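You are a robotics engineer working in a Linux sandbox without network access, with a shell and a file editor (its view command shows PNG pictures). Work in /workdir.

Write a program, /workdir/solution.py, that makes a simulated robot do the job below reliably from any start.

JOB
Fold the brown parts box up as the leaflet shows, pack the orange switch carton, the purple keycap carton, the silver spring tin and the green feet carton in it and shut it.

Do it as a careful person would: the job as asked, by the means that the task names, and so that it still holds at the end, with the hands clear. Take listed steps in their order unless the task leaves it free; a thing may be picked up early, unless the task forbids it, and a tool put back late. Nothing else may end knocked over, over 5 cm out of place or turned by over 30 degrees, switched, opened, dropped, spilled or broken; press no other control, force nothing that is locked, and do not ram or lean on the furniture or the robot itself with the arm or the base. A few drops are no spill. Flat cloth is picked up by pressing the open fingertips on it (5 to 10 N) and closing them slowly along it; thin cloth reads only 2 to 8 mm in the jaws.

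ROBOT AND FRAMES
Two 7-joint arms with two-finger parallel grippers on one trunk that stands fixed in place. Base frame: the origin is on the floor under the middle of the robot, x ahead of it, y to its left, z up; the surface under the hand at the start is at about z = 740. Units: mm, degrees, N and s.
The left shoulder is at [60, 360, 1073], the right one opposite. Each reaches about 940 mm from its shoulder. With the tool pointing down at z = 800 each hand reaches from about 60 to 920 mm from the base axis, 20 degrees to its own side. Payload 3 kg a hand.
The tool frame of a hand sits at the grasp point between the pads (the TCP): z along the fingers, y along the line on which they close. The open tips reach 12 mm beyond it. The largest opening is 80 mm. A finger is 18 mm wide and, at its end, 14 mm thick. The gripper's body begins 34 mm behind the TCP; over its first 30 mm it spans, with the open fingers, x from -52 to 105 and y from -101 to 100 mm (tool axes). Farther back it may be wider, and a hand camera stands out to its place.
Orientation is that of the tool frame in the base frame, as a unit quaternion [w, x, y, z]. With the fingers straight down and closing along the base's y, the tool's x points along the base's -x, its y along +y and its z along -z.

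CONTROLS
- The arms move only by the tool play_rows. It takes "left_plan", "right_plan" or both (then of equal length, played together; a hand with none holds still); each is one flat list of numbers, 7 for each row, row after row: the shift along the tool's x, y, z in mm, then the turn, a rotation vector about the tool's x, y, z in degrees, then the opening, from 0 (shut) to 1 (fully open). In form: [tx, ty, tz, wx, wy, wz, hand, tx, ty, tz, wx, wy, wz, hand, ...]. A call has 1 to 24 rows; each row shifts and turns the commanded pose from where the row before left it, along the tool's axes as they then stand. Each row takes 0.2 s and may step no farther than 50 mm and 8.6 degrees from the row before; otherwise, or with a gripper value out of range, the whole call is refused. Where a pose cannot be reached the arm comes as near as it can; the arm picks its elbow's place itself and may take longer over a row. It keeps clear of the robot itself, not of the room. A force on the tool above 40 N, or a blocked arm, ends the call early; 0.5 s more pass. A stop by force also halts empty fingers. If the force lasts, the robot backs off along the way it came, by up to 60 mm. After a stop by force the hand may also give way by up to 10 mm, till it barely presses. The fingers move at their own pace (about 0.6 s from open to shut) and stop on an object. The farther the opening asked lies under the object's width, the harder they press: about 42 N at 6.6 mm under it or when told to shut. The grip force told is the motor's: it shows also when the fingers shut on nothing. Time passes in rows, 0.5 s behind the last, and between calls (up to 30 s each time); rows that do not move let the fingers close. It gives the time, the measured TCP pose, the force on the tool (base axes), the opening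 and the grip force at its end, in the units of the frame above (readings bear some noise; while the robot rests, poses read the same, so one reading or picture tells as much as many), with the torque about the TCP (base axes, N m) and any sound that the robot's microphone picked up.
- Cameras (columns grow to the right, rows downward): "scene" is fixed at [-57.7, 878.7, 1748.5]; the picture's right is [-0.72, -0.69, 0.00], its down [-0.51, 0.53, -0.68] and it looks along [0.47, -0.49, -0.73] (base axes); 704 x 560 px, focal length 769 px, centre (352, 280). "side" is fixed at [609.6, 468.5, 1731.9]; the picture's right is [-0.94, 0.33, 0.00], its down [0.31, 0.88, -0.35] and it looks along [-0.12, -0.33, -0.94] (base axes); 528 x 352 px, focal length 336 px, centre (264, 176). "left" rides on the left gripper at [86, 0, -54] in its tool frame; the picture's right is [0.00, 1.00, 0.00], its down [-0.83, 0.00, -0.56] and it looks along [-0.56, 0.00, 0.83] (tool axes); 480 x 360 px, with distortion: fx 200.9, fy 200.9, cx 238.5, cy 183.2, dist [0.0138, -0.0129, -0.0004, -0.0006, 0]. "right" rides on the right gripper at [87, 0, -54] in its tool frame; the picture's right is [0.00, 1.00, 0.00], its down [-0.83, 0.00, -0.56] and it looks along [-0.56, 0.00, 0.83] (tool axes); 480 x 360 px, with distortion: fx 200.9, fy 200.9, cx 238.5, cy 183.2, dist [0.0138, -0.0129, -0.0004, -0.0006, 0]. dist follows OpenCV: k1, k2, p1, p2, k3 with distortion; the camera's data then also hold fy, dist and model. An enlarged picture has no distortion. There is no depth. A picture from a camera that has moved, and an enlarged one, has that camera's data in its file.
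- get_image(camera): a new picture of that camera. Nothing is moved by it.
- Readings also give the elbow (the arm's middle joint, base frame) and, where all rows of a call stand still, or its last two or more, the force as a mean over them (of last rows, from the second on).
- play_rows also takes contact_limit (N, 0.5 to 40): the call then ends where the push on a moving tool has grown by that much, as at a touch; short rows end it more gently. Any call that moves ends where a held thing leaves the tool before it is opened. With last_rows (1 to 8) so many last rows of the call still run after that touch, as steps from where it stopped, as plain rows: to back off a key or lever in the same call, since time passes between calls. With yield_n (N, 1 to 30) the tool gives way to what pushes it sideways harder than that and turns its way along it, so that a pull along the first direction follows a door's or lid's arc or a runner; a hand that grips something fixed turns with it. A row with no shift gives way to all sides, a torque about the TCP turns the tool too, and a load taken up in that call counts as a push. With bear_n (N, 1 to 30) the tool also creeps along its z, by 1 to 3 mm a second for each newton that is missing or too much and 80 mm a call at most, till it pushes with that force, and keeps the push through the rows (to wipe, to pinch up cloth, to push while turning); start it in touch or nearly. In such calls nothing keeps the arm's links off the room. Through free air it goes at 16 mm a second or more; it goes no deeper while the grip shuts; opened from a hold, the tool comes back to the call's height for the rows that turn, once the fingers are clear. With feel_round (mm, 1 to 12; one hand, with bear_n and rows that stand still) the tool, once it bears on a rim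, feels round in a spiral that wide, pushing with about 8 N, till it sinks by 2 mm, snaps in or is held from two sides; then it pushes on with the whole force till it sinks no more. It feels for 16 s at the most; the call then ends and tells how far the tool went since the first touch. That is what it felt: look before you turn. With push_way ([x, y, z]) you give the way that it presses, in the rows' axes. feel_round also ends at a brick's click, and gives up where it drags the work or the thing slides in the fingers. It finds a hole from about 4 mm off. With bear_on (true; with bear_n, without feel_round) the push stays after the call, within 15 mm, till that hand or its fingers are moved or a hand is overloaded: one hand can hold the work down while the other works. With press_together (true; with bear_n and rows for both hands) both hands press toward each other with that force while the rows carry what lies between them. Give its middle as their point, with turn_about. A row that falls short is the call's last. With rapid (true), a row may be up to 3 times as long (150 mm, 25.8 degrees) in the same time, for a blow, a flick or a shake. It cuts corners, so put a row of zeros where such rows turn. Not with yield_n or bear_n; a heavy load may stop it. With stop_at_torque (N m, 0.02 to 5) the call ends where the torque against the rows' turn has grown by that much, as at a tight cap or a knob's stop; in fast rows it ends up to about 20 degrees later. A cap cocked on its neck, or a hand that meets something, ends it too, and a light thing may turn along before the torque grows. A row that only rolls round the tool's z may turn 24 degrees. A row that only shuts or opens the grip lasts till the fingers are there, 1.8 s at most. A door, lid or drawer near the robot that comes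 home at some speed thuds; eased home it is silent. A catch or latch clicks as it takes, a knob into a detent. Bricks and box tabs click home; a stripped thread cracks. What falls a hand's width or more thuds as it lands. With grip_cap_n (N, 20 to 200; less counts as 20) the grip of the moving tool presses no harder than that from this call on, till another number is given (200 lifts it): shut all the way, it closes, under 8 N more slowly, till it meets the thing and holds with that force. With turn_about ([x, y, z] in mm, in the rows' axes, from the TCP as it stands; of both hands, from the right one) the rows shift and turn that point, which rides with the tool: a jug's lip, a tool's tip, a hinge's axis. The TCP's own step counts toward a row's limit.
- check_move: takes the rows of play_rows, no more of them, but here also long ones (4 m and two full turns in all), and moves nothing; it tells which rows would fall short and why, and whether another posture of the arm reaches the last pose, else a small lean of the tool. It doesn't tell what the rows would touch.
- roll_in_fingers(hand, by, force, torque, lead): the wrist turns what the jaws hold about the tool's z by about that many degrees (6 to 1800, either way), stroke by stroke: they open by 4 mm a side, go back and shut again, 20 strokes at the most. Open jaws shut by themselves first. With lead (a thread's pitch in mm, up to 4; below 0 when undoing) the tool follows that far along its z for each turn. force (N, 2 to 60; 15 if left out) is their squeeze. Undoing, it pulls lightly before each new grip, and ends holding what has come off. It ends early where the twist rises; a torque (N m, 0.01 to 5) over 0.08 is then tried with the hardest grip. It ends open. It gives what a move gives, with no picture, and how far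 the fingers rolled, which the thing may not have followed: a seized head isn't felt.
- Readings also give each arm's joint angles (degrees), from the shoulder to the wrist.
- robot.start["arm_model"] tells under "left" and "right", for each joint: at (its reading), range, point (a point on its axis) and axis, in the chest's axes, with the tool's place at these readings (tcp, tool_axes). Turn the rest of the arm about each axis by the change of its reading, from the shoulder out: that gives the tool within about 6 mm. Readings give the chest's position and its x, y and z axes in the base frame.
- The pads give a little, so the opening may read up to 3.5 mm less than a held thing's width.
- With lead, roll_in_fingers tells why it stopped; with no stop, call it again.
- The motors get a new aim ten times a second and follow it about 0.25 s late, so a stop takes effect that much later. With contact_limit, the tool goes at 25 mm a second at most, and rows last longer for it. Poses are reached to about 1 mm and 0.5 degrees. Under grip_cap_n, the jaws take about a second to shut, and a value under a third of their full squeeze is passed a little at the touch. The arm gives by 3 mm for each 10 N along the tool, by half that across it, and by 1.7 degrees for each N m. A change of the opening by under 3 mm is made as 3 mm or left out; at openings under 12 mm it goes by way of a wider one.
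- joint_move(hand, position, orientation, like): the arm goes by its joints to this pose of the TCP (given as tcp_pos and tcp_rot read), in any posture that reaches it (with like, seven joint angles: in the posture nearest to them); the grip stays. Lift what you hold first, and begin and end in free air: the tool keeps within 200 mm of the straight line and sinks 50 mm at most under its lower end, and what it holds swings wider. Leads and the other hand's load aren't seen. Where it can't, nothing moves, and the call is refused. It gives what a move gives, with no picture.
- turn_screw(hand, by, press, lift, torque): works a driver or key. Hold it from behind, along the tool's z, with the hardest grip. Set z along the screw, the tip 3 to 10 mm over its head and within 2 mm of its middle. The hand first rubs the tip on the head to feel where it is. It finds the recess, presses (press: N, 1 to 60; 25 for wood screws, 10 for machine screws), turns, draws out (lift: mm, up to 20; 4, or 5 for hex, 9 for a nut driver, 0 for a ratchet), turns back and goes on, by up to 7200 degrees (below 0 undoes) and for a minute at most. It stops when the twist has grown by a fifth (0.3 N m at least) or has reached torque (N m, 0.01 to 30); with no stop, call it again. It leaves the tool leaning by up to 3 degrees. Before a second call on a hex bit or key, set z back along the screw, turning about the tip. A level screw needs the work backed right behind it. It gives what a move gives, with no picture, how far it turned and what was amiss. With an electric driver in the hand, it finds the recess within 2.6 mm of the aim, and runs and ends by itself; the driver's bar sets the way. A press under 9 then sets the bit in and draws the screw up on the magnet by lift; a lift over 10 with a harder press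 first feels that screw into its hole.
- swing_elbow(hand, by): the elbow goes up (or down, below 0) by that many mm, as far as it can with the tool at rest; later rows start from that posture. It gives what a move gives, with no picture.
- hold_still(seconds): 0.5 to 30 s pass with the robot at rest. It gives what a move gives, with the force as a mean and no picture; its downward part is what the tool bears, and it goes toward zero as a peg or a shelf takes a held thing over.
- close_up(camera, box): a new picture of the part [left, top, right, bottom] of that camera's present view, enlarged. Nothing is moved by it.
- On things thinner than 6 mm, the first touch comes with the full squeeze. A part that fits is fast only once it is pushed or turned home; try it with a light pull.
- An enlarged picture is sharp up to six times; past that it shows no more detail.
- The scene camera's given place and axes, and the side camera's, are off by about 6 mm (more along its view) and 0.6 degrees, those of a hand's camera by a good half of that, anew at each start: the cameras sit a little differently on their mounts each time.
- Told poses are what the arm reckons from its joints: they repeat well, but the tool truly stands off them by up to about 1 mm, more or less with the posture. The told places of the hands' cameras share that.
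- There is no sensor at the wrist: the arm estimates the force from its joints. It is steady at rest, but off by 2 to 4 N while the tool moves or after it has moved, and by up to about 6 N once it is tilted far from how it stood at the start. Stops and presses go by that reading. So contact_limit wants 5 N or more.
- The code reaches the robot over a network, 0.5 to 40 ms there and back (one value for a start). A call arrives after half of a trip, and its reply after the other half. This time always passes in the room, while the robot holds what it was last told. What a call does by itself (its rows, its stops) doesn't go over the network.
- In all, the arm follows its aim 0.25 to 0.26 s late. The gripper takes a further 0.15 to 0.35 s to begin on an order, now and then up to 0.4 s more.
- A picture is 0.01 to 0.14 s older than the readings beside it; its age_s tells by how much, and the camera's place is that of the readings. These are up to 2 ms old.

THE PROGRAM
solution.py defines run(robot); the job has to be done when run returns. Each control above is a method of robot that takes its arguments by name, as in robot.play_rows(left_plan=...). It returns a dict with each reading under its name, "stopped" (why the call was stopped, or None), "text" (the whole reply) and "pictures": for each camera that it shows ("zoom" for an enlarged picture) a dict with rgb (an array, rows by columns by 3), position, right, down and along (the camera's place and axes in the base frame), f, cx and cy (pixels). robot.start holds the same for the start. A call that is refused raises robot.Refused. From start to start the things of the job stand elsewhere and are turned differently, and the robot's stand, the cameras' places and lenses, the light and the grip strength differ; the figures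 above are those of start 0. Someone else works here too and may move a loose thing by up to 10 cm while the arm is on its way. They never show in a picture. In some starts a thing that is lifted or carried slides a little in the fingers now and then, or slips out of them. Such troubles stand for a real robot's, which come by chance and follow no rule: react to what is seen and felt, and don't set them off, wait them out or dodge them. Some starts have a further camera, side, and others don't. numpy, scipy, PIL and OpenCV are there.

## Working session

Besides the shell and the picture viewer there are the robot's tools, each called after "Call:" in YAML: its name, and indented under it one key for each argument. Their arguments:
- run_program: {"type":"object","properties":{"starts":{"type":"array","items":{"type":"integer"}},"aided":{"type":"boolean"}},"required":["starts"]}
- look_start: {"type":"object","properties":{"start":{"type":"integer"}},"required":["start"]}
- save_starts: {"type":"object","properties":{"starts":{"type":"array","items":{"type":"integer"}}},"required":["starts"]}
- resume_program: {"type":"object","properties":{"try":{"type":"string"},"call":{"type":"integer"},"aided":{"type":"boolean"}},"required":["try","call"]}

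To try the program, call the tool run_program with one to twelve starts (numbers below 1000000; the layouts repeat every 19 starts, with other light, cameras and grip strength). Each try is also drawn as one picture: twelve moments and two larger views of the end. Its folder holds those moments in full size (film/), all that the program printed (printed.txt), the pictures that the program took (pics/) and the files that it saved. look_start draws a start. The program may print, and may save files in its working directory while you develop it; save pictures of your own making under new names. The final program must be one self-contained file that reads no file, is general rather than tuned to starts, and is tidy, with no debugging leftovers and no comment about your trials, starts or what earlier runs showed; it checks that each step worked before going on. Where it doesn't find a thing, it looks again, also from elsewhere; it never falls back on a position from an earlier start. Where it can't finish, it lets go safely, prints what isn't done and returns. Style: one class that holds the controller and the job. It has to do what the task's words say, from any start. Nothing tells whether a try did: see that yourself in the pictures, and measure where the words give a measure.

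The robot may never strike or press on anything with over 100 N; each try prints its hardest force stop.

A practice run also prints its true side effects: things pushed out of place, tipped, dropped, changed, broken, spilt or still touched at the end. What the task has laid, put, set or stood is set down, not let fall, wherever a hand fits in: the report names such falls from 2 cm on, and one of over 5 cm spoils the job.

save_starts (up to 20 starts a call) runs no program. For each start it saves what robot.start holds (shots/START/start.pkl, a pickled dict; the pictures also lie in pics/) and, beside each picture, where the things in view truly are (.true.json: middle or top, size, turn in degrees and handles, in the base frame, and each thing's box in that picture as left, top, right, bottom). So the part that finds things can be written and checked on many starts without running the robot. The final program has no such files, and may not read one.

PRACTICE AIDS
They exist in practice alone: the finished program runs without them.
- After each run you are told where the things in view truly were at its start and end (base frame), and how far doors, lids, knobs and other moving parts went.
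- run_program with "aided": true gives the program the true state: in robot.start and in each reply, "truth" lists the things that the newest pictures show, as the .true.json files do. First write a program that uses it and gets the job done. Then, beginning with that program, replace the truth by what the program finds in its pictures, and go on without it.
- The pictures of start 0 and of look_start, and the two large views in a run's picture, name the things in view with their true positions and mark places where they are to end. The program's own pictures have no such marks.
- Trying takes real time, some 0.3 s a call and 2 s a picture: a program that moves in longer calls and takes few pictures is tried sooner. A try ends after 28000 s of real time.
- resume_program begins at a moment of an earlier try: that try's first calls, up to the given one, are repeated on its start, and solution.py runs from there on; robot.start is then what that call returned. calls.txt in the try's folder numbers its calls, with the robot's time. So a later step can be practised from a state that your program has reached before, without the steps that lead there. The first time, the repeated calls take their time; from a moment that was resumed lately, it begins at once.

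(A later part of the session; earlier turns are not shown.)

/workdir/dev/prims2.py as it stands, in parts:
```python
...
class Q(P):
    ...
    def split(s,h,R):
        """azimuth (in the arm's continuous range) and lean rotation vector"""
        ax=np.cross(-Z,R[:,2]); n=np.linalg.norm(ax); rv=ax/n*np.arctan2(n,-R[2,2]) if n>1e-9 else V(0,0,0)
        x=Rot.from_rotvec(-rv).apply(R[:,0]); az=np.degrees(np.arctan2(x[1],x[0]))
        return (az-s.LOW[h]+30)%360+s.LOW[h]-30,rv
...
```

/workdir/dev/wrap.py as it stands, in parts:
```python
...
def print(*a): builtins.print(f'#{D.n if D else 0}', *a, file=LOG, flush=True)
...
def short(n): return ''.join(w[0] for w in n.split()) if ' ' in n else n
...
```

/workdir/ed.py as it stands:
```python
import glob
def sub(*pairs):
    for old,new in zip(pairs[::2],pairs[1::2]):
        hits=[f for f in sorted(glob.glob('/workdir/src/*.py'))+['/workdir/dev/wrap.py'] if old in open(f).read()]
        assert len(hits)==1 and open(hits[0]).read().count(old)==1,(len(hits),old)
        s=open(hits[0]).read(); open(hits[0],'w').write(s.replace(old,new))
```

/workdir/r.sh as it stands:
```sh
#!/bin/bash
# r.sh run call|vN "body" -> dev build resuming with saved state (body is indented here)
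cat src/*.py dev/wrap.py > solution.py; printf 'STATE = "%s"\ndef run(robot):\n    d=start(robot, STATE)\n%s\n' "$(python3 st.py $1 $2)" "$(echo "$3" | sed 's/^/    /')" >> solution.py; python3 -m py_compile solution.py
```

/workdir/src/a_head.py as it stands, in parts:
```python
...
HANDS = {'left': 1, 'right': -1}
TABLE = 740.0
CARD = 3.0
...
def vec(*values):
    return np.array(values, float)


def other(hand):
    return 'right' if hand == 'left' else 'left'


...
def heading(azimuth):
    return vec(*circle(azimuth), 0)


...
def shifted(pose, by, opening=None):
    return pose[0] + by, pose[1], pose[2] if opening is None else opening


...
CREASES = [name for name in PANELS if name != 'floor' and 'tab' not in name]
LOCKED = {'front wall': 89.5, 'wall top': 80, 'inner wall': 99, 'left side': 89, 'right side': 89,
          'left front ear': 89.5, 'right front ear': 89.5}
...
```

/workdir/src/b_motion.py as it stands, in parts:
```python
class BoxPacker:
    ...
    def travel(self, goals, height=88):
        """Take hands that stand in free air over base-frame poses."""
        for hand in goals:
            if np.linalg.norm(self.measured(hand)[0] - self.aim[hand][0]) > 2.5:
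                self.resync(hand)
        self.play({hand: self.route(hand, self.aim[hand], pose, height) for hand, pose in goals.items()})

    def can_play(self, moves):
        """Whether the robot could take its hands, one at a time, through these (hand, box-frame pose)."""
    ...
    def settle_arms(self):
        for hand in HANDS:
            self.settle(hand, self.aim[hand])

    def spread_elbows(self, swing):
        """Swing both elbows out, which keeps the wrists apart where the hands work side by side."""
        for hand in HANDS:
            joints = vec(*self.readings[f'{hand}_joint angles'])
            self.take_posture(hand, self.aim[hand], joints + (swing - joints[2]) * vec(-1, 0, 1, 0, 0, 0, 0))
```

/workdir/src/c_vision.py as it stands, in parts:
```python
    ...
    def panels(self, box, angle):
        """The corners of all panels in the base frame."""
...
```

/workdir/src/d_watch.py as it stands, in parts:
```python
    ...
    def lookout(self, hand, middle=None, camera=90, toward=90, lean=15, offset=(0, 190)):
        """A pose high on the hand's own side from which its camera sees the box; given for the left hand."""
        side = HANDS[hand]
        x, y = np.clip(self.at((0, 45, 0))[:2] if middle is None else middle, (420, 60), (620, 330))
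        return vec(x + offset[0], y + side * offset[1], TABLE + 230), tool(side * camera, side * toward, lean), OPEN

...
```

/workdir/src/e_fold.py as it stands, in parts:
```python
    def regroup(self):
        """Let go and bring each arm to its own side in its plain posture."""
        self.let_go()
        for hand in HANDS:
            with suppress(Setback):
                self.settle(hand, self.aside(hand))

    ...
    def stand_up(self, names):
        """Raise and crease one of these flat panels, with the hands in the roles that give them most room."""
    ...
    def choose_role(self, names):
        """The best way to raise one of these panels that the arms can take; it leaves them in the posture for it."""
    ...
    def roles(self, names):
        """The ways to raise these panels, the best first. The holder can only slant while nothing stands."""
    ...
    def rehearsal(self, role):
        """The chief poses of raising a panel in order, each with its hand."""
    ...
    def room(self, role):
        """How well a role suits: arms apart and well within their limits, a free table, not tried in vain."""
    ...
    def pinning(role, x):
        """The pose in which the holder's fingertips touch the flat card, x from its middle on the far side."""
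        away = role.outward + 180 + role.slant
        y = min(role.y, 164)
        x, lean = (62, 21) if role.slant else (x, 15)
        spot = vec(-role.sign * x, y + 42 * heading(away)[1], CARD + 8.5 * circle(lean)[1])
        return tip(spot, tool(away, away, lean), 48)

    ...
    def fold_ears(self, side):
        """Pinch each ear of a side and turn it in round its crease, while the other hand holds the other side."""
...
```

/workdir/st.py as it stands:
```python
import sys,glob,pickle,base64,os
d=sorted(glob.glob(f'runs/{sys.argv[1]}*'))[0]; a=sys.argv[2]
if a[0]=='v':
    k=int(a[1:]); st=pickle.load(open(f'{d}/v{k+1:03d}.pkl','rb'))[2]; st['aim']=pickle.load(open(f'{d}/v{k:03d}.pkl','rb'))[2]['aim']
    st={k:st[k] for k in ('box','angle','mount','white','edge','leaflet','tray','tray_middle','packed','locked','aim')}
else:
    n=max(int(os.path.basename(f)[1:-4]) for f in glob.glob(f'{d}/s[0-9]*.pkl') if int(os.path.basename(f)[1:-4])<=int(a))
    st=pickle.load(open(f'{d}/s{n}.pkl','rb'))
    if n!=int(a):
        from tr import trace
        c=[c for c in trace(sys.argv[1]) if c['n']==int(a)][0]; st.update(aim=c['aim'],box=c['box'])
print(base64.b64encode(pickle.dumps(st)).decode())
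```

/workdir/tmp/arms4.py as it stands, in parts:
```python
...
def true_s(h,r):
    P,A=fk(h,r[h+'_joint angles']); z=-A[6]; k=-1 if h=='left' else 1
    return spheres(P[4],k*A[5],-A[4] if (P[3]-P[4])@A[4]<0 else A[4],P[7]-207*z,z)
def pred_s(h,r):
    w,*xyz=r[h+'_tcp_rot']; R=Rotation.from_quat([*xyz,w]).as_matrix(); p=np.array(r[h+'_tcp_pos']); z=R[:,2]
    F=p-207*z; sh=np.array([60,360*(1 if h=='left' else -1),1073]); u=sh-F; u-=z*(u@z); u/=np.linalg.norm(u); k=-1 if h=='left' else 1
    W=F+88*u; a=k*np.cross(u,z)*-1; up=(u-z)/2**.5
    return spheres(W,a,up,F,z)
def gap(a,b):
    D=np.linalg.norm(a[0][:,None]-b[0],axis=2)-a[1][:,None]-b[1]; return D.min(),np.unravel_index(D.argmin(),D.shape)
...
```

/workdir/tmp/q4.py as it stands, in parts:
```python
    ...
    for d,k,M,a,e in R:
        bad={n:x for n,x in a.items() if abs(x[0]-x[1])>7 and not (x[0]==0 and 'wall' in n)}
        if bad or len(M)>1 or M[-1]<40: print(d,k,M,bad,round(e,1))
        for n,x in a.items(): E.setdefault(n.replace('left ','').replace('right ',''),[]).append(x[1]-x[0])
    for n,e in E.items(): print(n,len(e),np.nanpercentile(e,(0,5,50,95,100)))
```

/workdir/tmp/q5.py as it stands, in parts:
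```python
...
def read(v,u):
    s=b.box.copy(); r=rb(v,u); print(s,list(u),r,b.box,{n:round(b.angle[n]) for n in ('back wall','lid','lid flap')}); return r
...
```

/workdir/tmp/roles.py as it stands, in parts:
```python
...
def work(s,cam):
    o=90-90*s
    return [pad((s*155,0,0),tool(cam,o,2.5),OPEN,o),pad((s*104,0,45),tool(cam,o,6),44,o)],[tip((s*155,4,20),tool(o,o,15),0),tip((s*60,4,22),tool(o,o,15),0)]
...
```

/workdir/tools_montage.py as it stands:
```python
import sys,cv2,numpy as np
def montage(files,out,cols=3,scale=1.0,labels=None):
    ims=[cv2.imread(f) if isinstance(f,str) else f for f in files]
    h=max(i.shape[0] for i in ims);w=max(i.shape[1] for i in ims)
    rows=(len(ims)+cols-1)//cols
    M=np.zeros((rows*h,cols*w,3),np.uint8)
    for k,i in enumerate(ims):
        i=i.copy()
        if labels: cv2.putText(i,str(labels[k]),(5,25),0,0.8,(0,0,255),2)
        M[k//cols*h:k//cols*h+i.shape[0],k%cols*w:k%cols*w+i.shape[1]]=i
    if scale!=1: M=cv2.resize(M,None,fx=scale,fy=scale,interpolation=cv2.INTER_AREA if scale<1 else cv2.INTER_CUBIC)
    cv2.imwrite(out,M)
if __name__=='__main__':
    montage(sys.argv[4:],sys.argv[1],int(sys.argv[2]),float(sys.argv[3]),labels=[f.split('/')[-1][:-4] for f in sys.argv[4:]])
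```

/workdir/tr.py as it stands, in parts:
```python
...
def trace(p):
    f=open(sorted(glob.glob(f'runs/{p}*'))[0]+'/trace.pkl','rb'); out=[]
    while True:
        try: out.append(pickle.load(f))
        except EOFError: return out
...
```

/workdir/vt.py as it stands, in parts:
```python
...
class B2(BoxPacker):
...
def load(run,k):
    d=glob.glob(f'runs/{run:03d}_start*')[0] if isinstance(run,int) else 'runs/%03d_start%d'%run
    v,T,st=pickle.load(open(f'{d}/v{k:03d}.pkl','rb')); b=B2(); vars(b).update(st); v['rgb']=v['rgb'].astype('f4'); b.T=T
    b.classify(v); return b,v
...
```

```bash
cd /workdir; python3 - <<'EOF'
s=open('tmp/q4.py').read()
s=s.replace("and not (x[0]==0 and 'wall' in n)}","and not (x[0]==0 or n=='back wall')}").replace("        for n,x in a.items(): E.","        for n,x in a.items():\n          if x[0]!=0 and n!='back wall': E.")
open('tmp/q4.py','w').write(s)
EOF
export OMP_NUM_THREADS=1; PYTHONPATH=$PYTHONPATH:. python3 tmp/q4.py new 102 104 106 107 108 109 11 12 2>&1 | cut -c1-170 | tail -45
python3 - <<'EOF'
import pickle,numpy as np
a={r[:2]:r for r in pickle.load(open('/workdir/tmp/reg_old.pkl','rb'))}; b={r[:2]:r for r in pickle.load(open('/workdir/tmp/reg_new.pkl','rb'))}
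d=np.array([b[k][2][-1]-a[k][2][-1] for k in a]); print('merit change',np.percentile(d,(0,5,50,95,100)))
print('merit',np.percentile([r[2][-1] for r in b.values()],(0,1,5,50)))
print('boxerr',np.percentile([r[4] for r in a.values()],(50,95,100)),np.percentile([r[4] for r in b.values()],(50,95,100)))
print('bw',sorted(r[3]['back wall'][1] for r in b.values() if 'back wall' in r[3]))
EOF
```

```text
296
104_start2005 55 [161] {'lid flap': (59, 73)} 0.4
104_start2011 35 [142] {'front wall': (4, 12)} 0.5
104_start2011 39 [135] {'front wall': (11, 29)} 0.6
107_start3018 7 [149] {'front wall': (2, 15)} 0.8
107_start3018 11 [146] {'front wall': (14, 30)} 0.7
121_start5006 51 [109] {'lid flap': (58, 49)} 0.1
127_start3017 55 [132] {'lid flap': (60, 69)} 0.3
127_start3017 59 [140] {'lid flap': (60, 69)} 0.4
side 53 [-1.  0.  3.  5.  5.]
front ear 60 [-1.  0.  2.  3.  3.]
back ear 60 [-2. -1.  0.  2.  3.]
lid wing 60 [-2.  -1.   2.5  6.   7. ]
lid 36 [-6.  -6.  -5.   1.2  4. ]
lid flap 56 [-9.  -1.5  4.   7.5 14. ]
front wall 14 [-1.  -0.3  1.5 16.7 18. ]
merit change [-24.    -5.     1.    44.25 113.  ]
merit [ 59.    94.75 101.75 155.  ]
boxerr [0.75964501 1.70753869 2.58175438] [0.758562   1.72102915 2.58452079]
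bw [5, 6, 7, 8, 8, 8, 8, 8, 9, 9, 9, 15, 15, 16, 16, 16, 16, 16, 16, 16, 17, 17, 17, 17, 17, 17, 17, 17, 17, 17, 17, 42, 43, 43, 43, 43, 43, 43, 43, 43, 43, 43, 43, 44, 44, 44, 87, 88, 88, 88, 88, 88, 88, 88, 88, 88, 88, 88, 88, 88, 88, 88, 88, 88, 88, 88, 89, 89, 89, 89, 89]
```

```bash
cd /workdir; grep -n "'card'" src/*.py | cut -c1-150; cat > tmp/q5.py <<'EOF'
import sys; sys.path.insert(0,'tmp')
from arms4 import *
rows=[]
for d in sorted(sum((glob.glob(f'runs/{p}*') for p in sys.argv[1:]),[])):
    if not os.path.exists(d+'/trace.pkl'): continue
    L=[l for l in open(d+'/log.txt') if ' lift ' in l]
    S=[l for l in open(d+'/log.txt') if 'survey' in l]
    if not L or not S: continue
    n0=int(L[0].split()[0][1:]); seg=[]
    for c in trace(d[5:]):
        if c['n']<n0-8: continue
        if c['who'][0]=='look': break
        if 'left_elbow' in c['reply'] and c['control']=='play_rows': seg.append(c)
    g=min((gap(true_s('left',c['reply']),true_s('right',c['reply']))[0],c['n']) for c in seg)
    s=''
    for h in ('left','right'):
        Q=np.array([c['reply'][h+'_joint angles'] for c in seg]); s+=f' {h[0].upper()}'+''.join(f" q{j+1} {Q[:,j].min():.0f}..{Q[:,j].max():.0f}" for j in (4,5))
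    rows.append((int(d.split('start')[1])%19,d[5:8],S[0].split()[3],' '.join(L[0].split()[2:]),f'gap {g[0]:.0f}',s))
for r in sorted(rows): print(*r)
EOF
PYTHONPATH=$PYTHONPATH:. python3 tmp/q5.py 104 106 121 126 127
```

```text
src/c_vision.py:27:        """Add three maps: 'plain' is 1 on the table and 0 on card in any shade, 'card' marks the brown pixels,
src/c_vision.py:34:        view['card'] = (warmth > shadow) & (warmth < 0.33) & (green < red) & (green > blue) & (red > 0.12)
src/c_vision.py:35:        view['cover'] = view['hidden'] | (np.maximum(red, blue) < 0.4) & ~view['card']
src/c_vision.py:180:        return sum(((self.silhouette(view, solids) != view['card']) & ~view['hidden']).sum() for view in views)
src/c_vision.py:208:        return self.search(views, [view['card'] for view in views], lambda box: self.panels(box, self.angle),
2 104 [544,262,-35] r rs 270 -60 -35 gap 5  L q5 15..41 q6 18..56 R q5 -22..13 q6 44..74
3 121 [557,256,-7] r ls 270 60 -35 gap 90  L q5 8..15 q6 40..56 R q5 -7..12 q6 33..46
4 121 [554,133,-79] r rs 270 -60 -35 gap 58  L q5 8..15 q6 36..56 R q5 4..17 q6 21..43
5 121 [643,202,-47] l ls 270 -60 35 gap 19  L q5 -2..16 q6 3..53 R q5 20..23 q6 33..38
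5 126 [643,202,-47] l ls 270 -60 35 gap 86  L q5 -51..-5 q6 9..51 R q5 -12..37 q6 31..42
5 127 [643,202,-47] l ls 270 -60 35 gap 50  L q5 -23..12 q6 4..52 R q5 0..30 q6 31..39
6 121 [582,241,57] l rs 90 60 35 gap 16  L q5 16..28 q6 26..52 R q5 22..24 q6 37..43
6 126 [582,241,57] l rs 90 60 35 gap 89  L q5 -35..16 q6 27..53 R q5 -11..36 q6 36..43
7 121 [554,113,-99] l ls 270 60 -35 gap 50  L q5 -5..18 q6 15..47 R q5 7..28 q6 38..47
8 121 [524,262,-41] r rs 270 -60 -35 gap 10  L q5 15..38 q6 20..55 R q5 -10..16 q6 43..59
9 121 [470,262,-133] r rs 90 60 35 gap 105  L q5 15..60 q6 11..55 R q5 -8..18 q6 27..37
9 127 [469,262,-133] r rs 90 60 35 gap 98  L q5 16..42 q6 6..56 R q5 -29..11 q6 4..37
10 104 [513,192,0] l rs 90 60 35 gap 94  L q5 -21..19 q6 27..63 R q5 18..22 q6 4..37
10 121 [512,192,0] l rs 90 60 35 gap 97  L q5 -22..20 q6 27..63 R q5 17..22 q6 4..37
11 104 [491,318,23] l rs 90 60 35 gap 87  L q5 -14..17 q6 20..54 R q5 19..29 q6 19..36
11 121 [492,318,23] l rs 90 60 35 gap 86  L q5 -14..18 q6 21..54 R q5 18..28 q6 19..36
12 104 [597,180,-14] r ls 270 60 -35 gap 86  L q5 4..15 q6 48..56 R q5 -7..15 q6 30..45
12 121 [596,182,-14] r ls 270 60 -35 gap 87  L q5 4..15 q6 48..56 R q5 -7..14 q6 30..45
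13 104 [464,283,-43] r rs 270 -60 -35 gap 12  L q5 14..50 q6 20..56 R q5 4..16 q6 40..52
14 104 [526,214,-62] r rs 270 -60 -35 gap 30  L q5 15..26 q6 28..55 R q5 8..18 q6 34..44
15 104 [455,41,-16] r rs 270 -60 -35 gap 5  L q5 15..114 q6 -3..55 R q5 -58..24 q6 37..71
15 106 [456,41,-16] r rs 270 -60 -35 gap -1  L q5 15..71 q6 -22..55 R q5 -7..23 q6 31..44
15 126 [456,41,-16] r rs 270 -60 -35 gap 7  L q5 12..106 q6 9..55 R q5 14..27 q6 36..51
15 127 [456,41,-16] r rs 270 -60 -35 gap -2  L q5 15..63 q6 -19..56 R q5 -16..26 q6 29..46
16 104 [436,203,-80] r rs 270 -60 -35 gap 64  L q5 11..18 q6 26..56 R q5 12..30 q6 12..36
16 106 [434,203,-80] r rs 270 -60 -35 gap 62  L q5 11..18 q6 26..56 R q5 11..30 q6 12..36
17 104 [484,249,44] l rs 90 60 35 gap 22  L q5 -12..20 q6 16..51 R q5 15..49 q6 25..36
18 104 [543,267,168] r rs 90 60 35 gap 100  L q5 14..20 q6 42..55 R q5 -4..16 q6 39..49
```

```bash
cd /workdir; cat > tmp/q6.py <<'EOF'
import sys; sys.path.insert(0,'tmp')
from arms4 import *
np.set_printoptions(precision=0,suppress=True,linewidth=200)
for run in sys.argv[1:]:
    d='runs/'+run
    L=[l for l in open(d+'/log.txt') if ' lift ' in l]; n0=int(L[0].split()[0][1:]); seg=[]
    for c in trace(run):
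        if c['n']<n0-8: continue
        if c['who'][0]=='look': break
        if 'left_elbow' in c['reply'] and c['control']=='play_rows': seg.append(c)
    c=min(seg,key=lambda c:gap(true_s('left',c['reply']),true_s('right',c['reply']))[0]); r=c['reply']
    A,B=true_s('left',r),true_s('right',r); g,(i,j)=gap(A,B)
    print(run,c['n'],c['who'][0],'gap %.0f pred %.0f'%(g,gap(pred_s('left',r),pred_s('right',r))[0]),i,j,'Lsph',A[0][i],'Rsph',B[0][j],'tcp',np.array(r['left_tcp_pos']),np.array(r['right_tcp_pos']))
EOF
PYTHONPATH=$PYTHONPATH:. python3 tmp/q6.py 127_start3017 126_start3017 104_start2010 104_start2008 104_start2013 104_start2012 121_start5005 121_start5003 121_start5002 121_start5001 121_start5000 2>&1 | tail -12; ls -d runs/104*; cat tmp/roles3.py | head -40
```

```text
127_start3017 37 let_go gap -2 pred 52 1 1 Lsph [336.  26. 992.] Rsph [421. -23. 995.] tcp [395.  63. 762.] [533. -17. 783.]
126_start3017 31 hover gap 7 pred 102 5 5 Lsph [ 385.   44. 1091.] Rsph [ 431.   12. 1115.] tcp [395.  63. 757.] [592. -34. 829.]
104_start2010 29 hover gap 5 pred 106 1 1 Lsph [427.  36. 992.] Rsph [ 480.  -42. 1040.] tcp [394.  64. 757.] [591. -35. 828.]
104_start2008 33 lift_edge gap 12 pred 42 1 1 Lsph [440. 289. 992.] Rsph [394. 186. 996.] tcp [421. 331. 757.] [509. 192. 786.]
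104_start2013 39 let_go gap 100 pred 41 1 9 Lsph [ 582.  226. 1077.] Rsph [ 399.  170. 1046.] tcp [607. 259. 841.] [436. 253. 839.]
104_start2012 33 lift_edge gap 22 pred 48 1 1 Lsph [433. 274. 995.] Rsph [356. 180. 979.] tcp [527. 340. 786.] [442. 201. 757.]
121_start5005 33 lift_edge gap 10 pred 38 1 1 Lsph [471. 272. 994.] Rsph [457. 163. 994.] tcp [480. 310. 757.] [572. 172. 784.]
121_start5003 33 lift_edge gap 16 pred 48 1 1 Lsph [544. 243. 996.] Rsph [474. 152. 982.] tcp [603. 339. 787.] [552. 186. 758.]
121_start5002 33 lift_edge gap 19 pred 39 1 1 Lsph [506. 225. 989.] Rsph [552. 122. 953.] tcp [605. 295. 783.] [687. 151. 758.]
121_start5001 38 lift_edge gap 58 pred 68 1 1 Lsph [515. 177. 992.] Rsph [ 423.   50. 1009.] tcp [548. 199. 757.] [536.  44. 799.]
121_start5000 33 lift_edge gap 90 pred 18 1 9 Lsph [588. 232. 992.] Rsph [421. 151. 987.] tcp [625. 254. 757.] [460. 233. 782.]
runs/104_start1009
runs/104_start2005
runs/104_start2006
runs/104_start2007
runs/104_start2008
runs/104_start2009
runs/104_start2010
runs/104_start2011
runs/104_start2012
runs/104_start2013
import sys; sys.path[:0]=['.','dev','tmp']
import touch2, kin, json
exec(open('vt.py').read())
def state(k):
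    for d in sorted(glob.glob(f'runs/*_start{k}'),reverse=True):
        f=sorted(glob.glob(d+'/s[0-9]*.pkl'),key=lambda f:int(f.split('/s')[-1][:-4]))
        if f:
            st=pickle.load(open(f[0],'rb'))
            if max(st['angle'].values())==0: return st
    t={x['name']:x for x in json.load(open(glob.glob(f'shots/{k}/pics/*scene.true.json')[0]))} if 0 else None
def ik(b,h,pose):
    p,R,o=b.to_base(pose); side=HANDS[h]
    q=[-side*b.bearing(h,p-310*R[:,2])[1],10,0,115,0,60,side*b.wrist(h,(p,R,o))[2]-45]
    return touch2.A[h].ik(p,R,q)[0],o/80
def mingap(b,r):
    w,h=r.worker,other(r.worker); g=[]
    for hp,wps in((b.pinning(r,68),[b.on_edge(r,r.length+6,0),b.on_edge(r,4,44,6,44),shifted(b.on_edge(r,r.length+45,0),76*Z)]),(b.pinning(r,30),[b.beside(r),b.on_face(r,140)])):
        H=ik(b,h,hp)
        for wp in wps:
            W=ik(b,w,wp); L,Rr=(W,H) if w=='left' else (H,W); g.append(min(touch2.gap(*L,*Rr)))
    return min(g[:3]),min(g[3:])
if __name__=='__main__':
  for k in range(19):
    st=state(k)
    if not st: print(k,'no state'); continue
    b=B2(); vars(b).update(st); b.tried=[]
    print(k,b.box.round().astype(int),' | '.join(f"{r.name[0].upper()}{r.worker[0]} {r.camera} {r.slant} {r.y} m{b.room(r):.0f} g{mingap(b,r)}".replace(', ',',') for r in b.roles(['left side','right side'])[:2]))
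```

```bash
cd /workdir; python3 - <<'EOF'
from ed import sub
sub('''        for swing in (30, 0):
            self.spread_elbows(swing)
            for role in self.roles(names):
                if self.can_play(self.rehearsal(role)):
                    return role
''','''        choices = sorted(((self.room(role) + 2 * margin, margin, role) for role in self.roles(names)
                          for margin in (0, 20, 40)), reverse=True)
        for swing in (30, 0):
            self.spread_elbows(swing)
            for _, margin, role in choices:
                if self.can_play(self.rehearsal(role, margin)):
                    return role
''')
sub('''        """The ways to raise these panels, the best first. The holder can only slant while nothing stands."""''','''        """The ways to raise these panels. The holder can only slant while nothing stands."""''')
sub('''        roles = [role for role in roles if not role.slant or abs(self.pinning(role, 68)[0][1]) < 40]
        return sorted(roles, key=self.room, reverse=True)
''','''        return [role for role in roles if not role.slant or abs(self.pinning(role, 68)[0][1]) < 40]
''')
sub('''    def rehearsal(self, role):
        """The chief poses of raising a panel in order, each with its hand."""
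        worker, holder = role.worker, other(role.worker)
''','''    def rehearsal(self, role, margin=0):
        """The chief poses of raising a panel, each with its hand; the holder stands nearer by `margin`."""
        worker, holder = role.worker, other(role.worker)
        far, near = (shifted(self.pinning(role, x), HANDS[worker] * margin * heading(90 - self.box[2]))
                     for x in (68, 30))
''')
sub('''(holder, shifted(self.pinning(role, 68), 70 * Z)), (holder, self.pinning(role, 68)),''','''(holder, shifted(far, 70 * Z)), (holder, far),''')
sub('''        return moves + [(holder, self.pinning(role, 30)), (worker''','''        return moves + [(holder, near), (worker''')
EOF
cat > tmp/lay.py <<'EOF'
from vt import *
L={}
for d in sorted(glob.glob('runs/*_start*'),reverse=True):
    k=int(d.split('start')[1])%19
    f=sorted(glob.glob(d+'/s[0-9]*.pkl'),key=lambda f:int(f.split('/s')[-1][:-4]))
    if f and k not in L:
        st=pickle.load(open(f[0],'rb'))
        if max(st['angle'].values())==0: L[k]=[*st['box'].round(1).tolist(),float(st['edge']),float(st['leaflet']),float(st['tray'])]
print(sorted(L)); json.dump(L,open('tmp/layouts.json','w'))
for k in sorted(L):
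    b=B2(); b.box=vec(*L[k][:3]); b.edge,b.leaflet,b.tray=L[k][3:]; b.tried=[]; b.angle=dict.fromkeys(CREASES,0); b.locked=()
    R=sorted(b.roles(['left side','right side']),key=b.room,reverse=True)
    print(k,b.box.round().astype(int),' | '.join(f"{r.worker[0]}{r.name[0].upper()} {r.camera} {r.slant} {r.y}: {b.room(r):.0f}" for r in R[:6]))
EOF
PYTHONPATH=$PYTHONPATH:. python3 tmp/lay.py
```

```text
[0, 1, 2, 3, 4, 5, 6, 7, 8, 9, 10, 11, 12, 13, 14, 15, 16, 17, 18]
0 [547 276  -4] rL 270 60 -35: 67 | lR 90 60 35: 30 | lR 270 60 35: 20 | rL 90 60 -35: -21 | rL 270 0 0: -89 | lR 90 0 0: -89
1 [487 187  44] lR 90 60 35: 213 | rL 270 60 -35: 206 | rL 90 60 -35: 196 | rL 270 0 0: 174 | lR 90 0 0: 170 | rL 90 0 0: 159
2 [544 262 -35] rR 270 -60 -35: 164 | rR 90 -60 -35: 152 | rR 270 0 0: 49 | rR 90 0 0: 37 | lL 90 -60 35: -40 | lL 270 -60 35: -41
3 [556 256  -7] rL 270 60 -35: 67 | rL 90 60 -35: -9 | lR 90 60 35: -79 | rL 270 0 0: -80 | lR 270 60 35: -88 | rL 90 0 0: -141
4 [554 133 -79] rR 270 -60 -35: 215 | rR 270 60 35: 214 | lL 270 -60 35: 212 | rR 90 -60 -35: 210 | rR 90 60 35: 208 | lL 270 60 -35: 208
5 [643 202 -47] lL 270 -60 35: 210 | lL 90 -60 35: 209 | rR 270 -60 -35: 142 | rR 90 -60 -35: 130 | lL 270 0 0: 80 | lL 90 0 0: 80
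6 [582 241  57] lR 90 60 35: 216 | rL 270 60 -35: 213 | rL 90 60 -35: 206 | rL 270 0 0: 181 | lR 90 0 0: 178 | rL 90 0 0: 174
7 [554 113 -99] lL 270 60 -35: 211 | lL 270 0 0: 203 | lL 90 60 -35: 201 | lL 270 -60 35: 197 | lL 90 0 0: 193 | lL 90 -60 35: 188
8 [524 262 -41] rR 270 -60 -35: 212 | rR 90 -60 -35: 201 | rR 270 0 0: 84 | rR 90 0 0: 73 | rR 270 60 35: 24 | rR 90 60 35: 14
9 [ 470  262 -133] rR 90 60 35: 201 | lL 270 60 -35: 201 | rR 270 60 35: 190 | rR 90 0 0: 167 | lL 270 0 0: 154 | rR 270 0 0: 151
10 [512 192   0] lR 90 60 35: 124 | rL 270 60 -35: 115 | lR 270 60 35: 113 | rL 270 0 0: 65 | lR 90 0 0: 60 | lR 270 0 0: 47
11 [492 318  23] lR 90 60 35: 144 | rL 270 60 -35: 137 | lR 270 60 35: 130 | rL 270 0 0: 86 | lR 90 0 0: 81 | lR 270 0 0: 38
12 [596 182 -14] rL 270 60 -35: 69 | lR 90 60 35: 69 | lR 270 60 35: 60 | rL 90 60 -35: 9 | lL 90 -60 35: 0 | lL 270 -60 35: -9
13 [464 284 -43] rR 270 -60 -35: 105 | rR 90 -60 -35: 95 | rR 270 0 0: -92 | rR 90 0 0: -101 | rR 270 60 35: -149 | rR 90 60 35: -158
14 [526 214 -62] rR 270 -60 -35: 215 | rR 90 -60 -35: 207 | rR 270 0 0: 192 | rR 90 0 0: 184 | lL 270 -60 35: 174 | lL 90 -60 35: 170
15 [456  41 -16] rR 270 -60 -35: 153 | lR 90 60 35: 132 | rR 270 0 0: 121 | lR 270 60 35: 121 | rL 270 60 -35: 120 | rL 90 60 -35: 104
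16 [434 203 -80] rR 270 -60 -35: 204 | rR 90 -60 -35: 202 | lL 270 -60 35: 84 | lL 90 -60 35: 76 | rR 270 0 0: 18 | rR 90 0 0: 16
17 [484 248  44] lR 90 60 35: 203 | rL 270 60 -35: 195 | rL 90 60 -35: 183 | rL 270 0 0: 160 | lR 90 0 0: 154 | rL 90 0 0: 142
18 [544 267 168] rR 90 60 35: 54 | lL 270 60 -35: 54 | lL 90 60 -35: 46 | rR 270 60 35: 37 | rL 90 -60 35: -84 | lL 270 0 0: -99
```

```bash
cd /workdir; cat > tmp/body.py <<EOF
global TABLE
TABLE += 30
LAY = $(cat tmp/layouts.json)
cp = d.can_play; reh = d.rehearsal; last = {}
def rehearsal(role, margin=0): last['m'] = margin; return reh(role, margin)
d.rehearsal = rehearsal; d.wait = lambda s: None
for k in sorted(LAY, key=int):
    d.box = vec(*LAY[k][:3]); d.edge, d.leaflet, d.tray = LAY[k][3:]; d.tried = []; d.angle = dict.fromkeys(CREASES, 0.0); d.untouched = False
    d.travel({hand: d.lookout(hand) for hand in HANDS}, 130); d.settle_arms(); n = d.n
    cr = BoxPacker.choose_role
    def choose(names):
        r = cr(d, names); print('LAYOUT', k, *r, 'margin', last['m'], 'checks', d.n - n - 2); return r
    d.choose_role = choose
    try: d.stand_up(['left side', 'right side'])
    except (Setback, Impasse) as e: print('FAIL', k, e); d.regroup()
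    print('END', k)
EOF
./r.sh 127_start3017 18 "$(cat tmp/body.py)"
```

```text
(no output)
```

Call:
resume_program:
  try: "127_start3017"
  call: 18
  aided: true

```text
start 3017: the program ran to its end; ended at 1407 s after 801 calls; force stops 0; side effects: none; picture: runs/128_start3017/film.png
truly, at the start (base frame, mm): brown parts box middle [456.0, 42.0, 741.0], turned -15.0 degrees; orange switch carton middle [457.0, -306.0, 754.0], turned 79.0 degrees; brown parts box inside top [457.0, 44.0, 743.0], turned -15.0 degrees; purple keycap carton middle [553.0, -231.0, 753.0], turned 72.0 degrees; silver spring tin middle [529.0, -328.0, 753.0], turned 76.0 degrees; green feet carton middle [480.0, -208.0, 753.0], turned 82.0 degrees; blue order tray middle [504.0, -271.0, 746.0], turned 76.0 degrees; brown parts box left side middle [339.0, 74.0, 741.0], turned to 0.0 degrees (shut 90.0, open 0.0); brown parts box front wall middle [433.0, -41.0, 741.0], turned to -0.0 degrees (shut 90.0, open 0.0); teal t-shirt middle [479.0, -636.0, 786.0], its own corners (two of the hem, then the upper outer ends) [[578.0, -679.0, 742.0], [545.0, -660.0, 741.0], [576.0, -596.0, 770.0], [575.0, -610.0, 744.0]], the middle of its top edge [420.0, -615.0, 819.0], 12% lying open; brown parts box left front ear middle [316.0, -10.0, 741.0], turned to -0.0 degrees (shut 90.0, open 0.0); brown parts box wall top middle [426.0, -68.0, 741.0], turned to -0.0 degrees (shut 90.0, open 0.0); brown parts box back wall middle [479.0, 125.0, 741.0], turned to -0.0 degrees (shut 90.0, open 0.0); brown parts box inner wall middle [419.0, -94.0, 741.0], turned to -0.0 degrees (shut 90.0, open 0.0); brown parts box left back ear middle [362.0, 157.0, 741.0], turned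 to 0.0 degrees (shut 90.0, open 0.0); brown parts box right side middle [573.0, 10.0, 741.0], turned to 0.0 degrees (shut 90.0, open 0.0)
truly, at the end (base frame, mm): brown parts box middle [456.0, 42.0, 741.0], turned -15.0 degrees; orange switch carton middle [457.0, -306.0, 754.0], turned 79.0 degrees; brown parts box inside top [457.0, 44.0, 743.0], turned -15.0 degrees; purple keycap carton middle [553.0, -231.0, 753.0], turned 72.0 degrees; silver spring tin middle [529.0, -328.0, 753.0], turned 76.0 degrees; green feet carton middle [480.0, -208.0, 753.0], turned 82.0 degrees; brown parts box lid flap middle [521.0, 277.0, 741.0], turned to 0.0 degrees (shut 90.0, open 0.0); brown parts box lid middle [501.0, 203.0, 741.0], turned to -0.0 degrees (shut 90.0, open 0.0); brown parts box left lid wing middle [395.0, 235.0, 741.0], turned to 0.0 degrees (shut 90.0, open 0.0); brown parts box right lid wing middle [607.0, 177.0, 741.0], turned to 0.0 degrees (shut 90.0, open 0.0); brown parts box back wall middle [479.0, 125.0, 741.0], turned to -0.0 degrees (shut 90.0, open 0.0); brown parts box left back ear middle [362.0, 157.0, 741.0], turned to 0.0 degrees (shut 90.0, open 0.0); brown parts box right back ear middle [596.0, 93.0, 741.0], turned to 0.0 degrees (shut 90.0, open 0.0); brown parts box left side middle [339.0, 74.0, 741.0], turned to 0.0 degrees (shut 90.0, open 0.0); parts box leaflet middle [913.0, 154.0, 873.0], turned -99.0 degrees; brown parts box right side middle [573.0, 10.0, 741.0], turned to 0.0 degrees (shut 90.0, open 0.0)
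truly, parts that move: brown parts box left side turns from 90 (shut) to 0 (open) degrees: 0 at the start, 0 to 0 on the way, 0 at the end; brown parts box front wall turns from 90 (shut) to 0 (open) degrees: -0 at the start, -0 to -0 on the way, -0 at the end; brown parts box left front ear turns from 90 (shut) to 0 (open) degrees: -0 at the start, -0 to -0 on the way, -0 at the end; brown parts box wall top turns from 90 (shut) to 0 (open) degrees: -0 at the start, -0 to -0 on the way, -0 at the end; brown parts box back wall turns from 90 (shut) to 0 (open) degrees: -0 at the start, -0 to -0 on the way, -0 at the end; brown parts box inner wall turns from 90 (shut) to 0 (open) degrees: -0 at the start, -0 to -0 on the way, -0 at the end; brown parts box left back ear turns from 90 (shut) to 0 (open) degrees: 0 at the start, 0 to 0 on the way, 0 at the end; brown parts box right side turns from 90 (shut) to 0 (open) degrees: 0 at the start, 0 to 0 on the way, 0 at the end
```

```bash
cd /workdir; cat > tmp/q7.py <<'EOF'
import sys; sys.path.insert(0,'tmp')
from arms4 import *
run=sys.argv[1]; tr=list(trace(run)); L=open(f'runs/{run}/log.txt').read().splitlines()
for i,l in enumerate(L):
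    if 'LAYOUT' in l:
        a=int(l.split()[0][1:]); j=next(j for j in range(i,len(L)) if ' END' in L[j]); z=int(L[j].split()[0][1:])
        seg=[c for c in tr if a<c['n']<=z and 'left_elbow' in c['reply'] and c['control']=='play_rows']
        g=min((gap(true_s('left',c['reply']),true_s('right',c['reply']))[0],c['who'][0]) for c in seg)
        print(l.split(None,2)[2],f'gap {g[0]:.0f} {g[1]}',*[x[:130] for x in L[i+1:j] if ' lift ' not in x])
EOF
PYTHONPATH=$PYTHONPATH:. python3 tmp/q7.py 128_start3017
```

```text
0 right side left 90 60 35 margin 40 checks 2 gap 90 lift_edge
1 right side left 90 60 35 margin 40 checks 1 gap 82 lift_edge
2 right side right 270 -60 -35 margin 40 checks 1 gap 10 lift_edge
3 left side right 270 60 -35 margin 20 checks 2 gap 75 lift_edge #154   OFF r lift_edge [-8.2  1.2 -1.4] 0.3 #155   OFF r lift_edge [-7.8  1.2 -1.7] 0.3
4 right side right 270 -60 -35 margin 40 checks 1 gap 74 lift_edge
5 left side left 270 -60 35 margin 40 checks 1 gap 57 lift_edge
6 right side left 90 60 35 margin 40 checks 1 gap 50 lift_edge
7 left side left 270 60 -35 margin 40 checks 1 gap 66 lift_edge
8 right side right 270 -60 -35 margin 40 checks 1 gap 16 lift_edge
9 left side left 270 60 -35 margin 40 checks 1 gap 81 lift_edge
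10 right side left 90 60 35 margin 40 checks 1 gap 105 lift_edge
11 right side left 90 60 35 margin 40 checks 1 gap 103 lift_edge
12 right side left 90 60 35 margin 40 checks 2 gap 83 lift_edge
13 right side right 270 -60 -35 margin 40 checks 1 gap 29 lift_edge
14 right side right 270 -60 -35 margin 40 checks 1 gap 54 lift_edge
15 right side right 270 -60 -35 margin 40 checks 1 gap 30 lift_edge
16 right side right 270 -60 -35 margin 40 checks 1 gap 92 lift_edge
17 right side left 90 60 35 margin 40 checks 1 gap 77 lift_edge
18 left side left 270 60 -35 margin 40 checks 1 gap 76 lift_edge
```

```bash
cd /workdir; python3 - <<'EOF'
from ed import sub
sub('''        choices = sorted(((self.room(role) + 2 * margin, margin, role) for role in self.roles(names)
                          for margin in (0, 20, 40)), reverse=True)
        for swing in (30, 0):
            self.spread_elbows(swing)
            for _, margin, role in choices:
                if self.can_play(self.rehearsal(role, margin)):
                    return role
''','''        for swing in (55, 0):
            self.spread_elbows(swing)
            for role in self.roles(names):
                if self.can_play(self.rehearsal(role)):
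                    return role
''')
sub('''        """The ways to raise these panels. The holder can only slant while nothing stands."""''','''        """The ways to raise these panels, the best first. The holder can only slant while nothing stands."""''')
sub('''        return [role for role in roles if not role.slant or abs(self.pinning(role, 68)[0][1]) < 40]
''','''        roles = [role for role in roles if not role.slant or abs(self.pinning(role, 68)[0][1]) < 40]
        return sorted(roles, key=self.room, reverse=True)
''')
sub('''    def rehearsal(self, role, margin=0):
        """The chief poses of raising a panel, each with its hand; the holder stands nearer by `margin`."""
        worker, holder = role.worker, other(role.worker)
        far, near = (shifted(self.pinning(role, x), HANDS[worker] * margin * heading(90 - self.box[2]))
                     for x in (68, 30))
''','''    def rehearsal(self, role):
        """The chief poses of raising a panel in order, each with its hand."""
        worker, holder = role.worker, other(role.worker)
''')
sub('''(holder, shifted(far, 70 * Z)), (holder, far),''','''(holder, shifted(self.pinning(role, 68), 70 * Z)), (holder, self.pinning(role, 68)),''')
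sub('''        return moves + [(holder, near), (worker''','''        return moves + [(holder, self.pinning(role, 30)), (worker''')
sub('''self.spread_elbows(30)''','''self.spread_elbows(55)''')
EOF
cat > tmp/body.py <<EOF
global TABLE
TABLE += 30
LAY = $(cat tmp/layouts.json)
d.wait = lambda s: None
def pinch(hand, pose, thickness=CARD, opening=48, press=0):
    with suppress(Setback): BoxPacker.pinch(d, hand, pose, thickness, opening, press)
d.pinch = pinch
def case(k, box, angle, work):
    d.box = vec(*box); d.tried = []; d.angle = {**dict.fromkeys(CREASES, 0.0), **angle}; d.untouched = False
    d.travel({hand: d.lookout(hand) for hand in HANDS}, 130); d.settle_arms(); n = d.n
    def choose(names):
        r = BoxPacker.choose_role(d, names); print('LAYOUT', k, short(r.name), *r[1:], 'checks', d.n - n - 2); return r
    d.choose_role = choose
    if 'ears' in k: print('LAYOUT', k)
    try: work()
    except (Setback, Impasse) as e: print('FAIL', k, e); d.regroup()
    print('END', k)
for k in sorted(LAY, key=int):
    d.edge, d.leaflet, d.tray = LAY[k][3:]
    case(k, LAY[k][:3], {}, lambda: d.stand_up(['left side', 'right side']))
d.edge, d.leaflet, d.tray = 200, 900, -200
for x, y in ((490, 200), (540, 200), (490, 240)):
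    for a, b in (('left', 'right'), ('right', 'left')):
        case(f'second {x} {y}', (x, y, -90), {f'{b} side': 82}, lambda: d.stand_up([f'{a} side']))
        case(f'ears {a} {x} {y}', (x, y, -90), {f'{b} side': 82}, lambda: d.fold_ears(a))
for x, y in ((455, 180), (490, 180), (455, 230)):
    for a in HANDS:
        case(f'wing {x} {y}', (x, y, -90), LOCKED, lambda: d.stand_up([f'{a} lid wing']))
EOF
python3 -c "
import json
for k,(x,y,a,e,l,t) in sorted(json.load(open('tmp/layouts.json')).items(),key=lambda i:int(i[0])): print(k,(min(max(490,e+175),l-265),max(200,t+180)),(max(455,e+85),max(180,t+175)),end='; ')"; ./r.sh 127_start3017 18 "$(cat tmp/body.py)"
```

```text
0 (490, 200) (455, 180); 1 (490, 200) (455, 180); 2 (520.0, 200) (455, 180); 3 (490, 200) (455, 180); 4 (490, 200) (455, 180); 5 (570.0, 200) (480.0, 180); 6 (565.0, 200) (475.0, 180); 7 (515.0, 200) (455, 180); 8 (490, 200) (455, 180); 9 (490, 200) (455, 180); 10 (490, 200) (455, 180); 11 (490, 200) (455, 180); 12 (490, 200) (455, 180); 13 (490, 200) (455, 180); 14 (490, 200) (455, 195.0); 15 (490, 200) (455, 180); 16 (490, 200) (455, 185.0); 17 (490, 200) (455, 180); 18 (490, 200) (455, 180); 
```

```bash
cd /workdir; sed -i 's/(540, 200)/(570, 200)/; s/(490, 180), (455, 230)/(480, 180), (455, 200)/; s/(490, 240)/(490, 215)/' tmp/body.py; ./r.sh 127_start3017 18 "$(cat tmp/body.py)"
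```

```text
(no output)
```

Call:
resume_program:
  try: "127_start3017"
  call: 18

```text
start 3017: the program ran to its end; ended at 2625 s after 1464 calls; force stops 0; side effects: none; picture: runs/129_start3017/film.png
truly, at the start (base frame, mm): brown parts box middle [456.0, 42.0, 741.0], turned -15.0 degrees; orange switch carton middle [457.0, -306.0, 754.0], turned 79.0 degrees; brown parts box inside top [457.0, 44.0, 743.0], turned -15.0 degrees; purple keycap carton middle [553.0, -231.0, 753.0], turned 72.0 degrees; silver spring tin middle [529.0, -328.0, 753.0], turned 76.0 degrees; green feet carton middle [480.0, -208.0, 753.0], turned 82.0 degrees; blue order tray middle [504.0, -271.0, 746.0], turned 76.0 degrees; brown parts box left side middle [339.0, 74.0, 741.0], turned to 0.0 degrees (shut 90.0, open 0.0); brown parts box front wall middle [433.0, -41.0, 741.0], turned to -0.0 degrees (shut 90.0, open 0.0); teal t-shirt middle [479.0, -636.0, 786.0], its own corners (two of the hem, then the upper outer ends) [[578.0, -679.0, 742.0], [545.0, -660.0, 741.0], [576.0, -596.0, 770.0], [575.0, -610.0, 744.0]], the middle of its top edge [420.0, -615.0, 819.0], 12% lying open; brown parts box left front ear middle [316.0, -10.0, 741.0], turned to -0.0 degrees (shut 90.0, open 0.0); brown parts box wall top middle [426.0, -68.0, 741.0], turned to -0.0 degrees (shut 90.0, open 0.0); brown parts box back wall middle [479.0, 125.0, 741.0], turned to -0.0 degrees (shut 90.0, open 0.0); brown parts box inner wall middle [419.0, -94.0, 741.0], turned to -0.0 degrees (shut 90.0, open 0.0); brown parts box left back ear middle [362.0, 157.0, 741.0], turned to 0.0 degrees (shut 90.0, open 0.0); brown parts box right side middle [573.0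, 10.0, 741.0], turned to 0.0 degrees (shut 90.0, open 0.0)
truly, at the end (base frame, mm): brown parts box middle [456.0, 42.0, 741.0], turned -15.0 degrees; orange switch carton middle [457.0, -306.0, 754.0], turned 79.0 degrees; brown parts box inside top [457.0, 44.0, 743.0], turned -15.0 degrees; purple keycap carton middle [553.0, -231.0, 753.0], turned 72.0 degrees; silver spring tin middle [529.0, -328.0, 753.0], turned 76.0 degrees; green feet carton middle [480.0, -208.0, 753.0], turned 82.0 degrees; brown parts box right back ear middle [596.0, 93.0, 741.0], turned to 0.0 degrees (shut 90.0, open 0.0); brown parts box right lid wing middle [607.0, 177.0, 741.0], turned to 0.0 degrees (shut 90.0, open 0.0); brown parts box lid flap middle [521.0, 277.0, 741.0], turned to 0.0 degrees (shut 90.0, open 0.0); brown parts box right side middle [573.0, 10.0, 741.0], turned to 0.0 degrees (shut 90.0, open 0.0); brown parts box lid middle [501.0, 203.0, 741.0], turned to -0.0 degrees (shut 90.0, open 0.0); brown parts box back wall middle [479.0, 125.0, 741.0], turned to -0.0 degrees (shut 90.0, open 0.0); brown parts box right front ear middle [550.0, -74.0, 741.0], turned to -0.0 degrees (shut 90.0, open 0.0); brown parts box left lid wing middle [395.0, 235.0, 741.0], turned to 0.0 degrees (shut 90.0, open 0.0); parts box leaflet middle [896.0, 157.0, 873.0], turned -100.0 degrees; brown parts box front wall middle [433.0, -41.0, 741.0], turned to -0.0 degrees (shut 90.0, open 0.0)
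truly, parts that move: brown parts box left side turns from 90 (shut) to 0 (open) degrees: 0 at the start, 0 to 0 on the way, 0 at the end; brown parts box front wall turns from 90 (shut) to 0 (open) degrees: -0 at the start, -0 to -0 on the way, -0 at the end; brown parts box left front ear turns from 90 (shut) to 0 (open) degrees: -0 at the start, -0 to -0 on the way, -0 at the end; brown parts box wall top turns from 90 (shut) to 0 (open) degrees: -0 at the start, -0 to -0 on the way, -0 at the end; brown parts box back wall turns from 90 (shut) to 0 (open) degrees: -0 at the start, -0 to -0 on the way, -0 at the end; brown parts box inner wall turns from 90 (shut) to 0 (open) degrees: -0 at the start, -0 to -0 on the way, -0 at the end; brown parts box left back ear turns from 90 (shut) to 0 (open) degrees: 0 at the start, 0 to 0 on the way, 0 at the end; brown parts box right side turns from 90 (shut) to 0 (open) degrees: 0 at the start, 0 to 0 on the way, 0 at the end
```

```bash
cd /workdir; PYTHONPATH=$PYTHONPATH:. python3 tmp/q7.py 129_start3017 | sed 's/lift_edge/le/g' | cut -c1-220
```

```text
0 ls right 270 60 -35 checks 1 gap 75 le #26   OFF r le [-14.5   1.1  -5.3] 0.2 #27   OFF r le [-14.2   0.9  -5. ] 0.1
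1 rs left 90 60 35 checks 1 gap 116 le
2 rs right 270 -60 -35 checks 1 gap 37 le
3 ls right 270 60 -35 checks 1 gap 73 le #152   OFF r le [-14.2   2.4  -4.7] 0.2 #153   OFF r le [-13.8   2.   -4.4] 0.2
4 rs right 270 -60 -35 checks 1 gap 102 le
5 ls left 270 -60 35 checks 1 gap 83 le
6 rs left 90 60 35 checks 1 gap 83 le
7 ls left 270 60 -35 checks 1 gap 101 le
8 rs right 270 -60 -35 checks 1 gap 43 le
9 ls left 270 60 -35 checks 1 gap 111 le
10 rs left 90 60 35 checks 1 gap 112 le
11 rs left 90 60 35 checks 1 gap 113 le
12 ls right 270 60 -35 checks 1 gap 72 le #530   OFF r le [-12.9   3.1  -4.7] 0.1 #531   OFF r le [-12.4   3.3  -4.5] 0.1
13 rs right 270 -60 -35 checks 1 gap 41 le
14 rs right 270 -60 -35 checks 1 gap 85 le
15 rs right 270 -60 -35 checks 1 gap 79 le
16 rs right 270 -60 -35 checks 1 gap 107 le
17 rs left 90 60 35 checks 1 gap 108 le
18 ls left 270 60 -35 checks 1 gap 72 le
second 490 200 ls left 270 0 0 checks 1 gap 131 le
ears left 490 200 gap 66 fold_ears
second 490 200 rs right 270 0 0 checks 1 gap 78 le
ears right 490 200 gap 82 rise
second 570 200 ls left 270 0 0 checks 1 gap 96 crease
ears left 570 200 gap 66 fold_ears
second 570 200 rs right 270 0 0 checks 1 gap 72 le
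ears right 570 200 gap 70 fold_ears
second 490 215 ls left 270 0 0 checks 1 gap 127 le
ears left 490 215 gap 63 unpinch
second 490 215 rs right 270 0 0 checks 1 gap 76 le
ears right 490 215 gap 83 unpinch
wing 455 180 llw left 270 0 182 checks 1 gap 87 le
wing 455 180 rlw right 270 0 182 checks 1 gap 54 le
wing 480 180 llw left 270 0 182 checks 1 gap 77 le
wing 480 180 rlw right 270 0 182 checks 1 gap 49 le
wing 455 200 llw left 270 0 182 checks 1 gap 85 le
wing 455 200 rlw right 270 0 182 checks 1 gap 51 le
```

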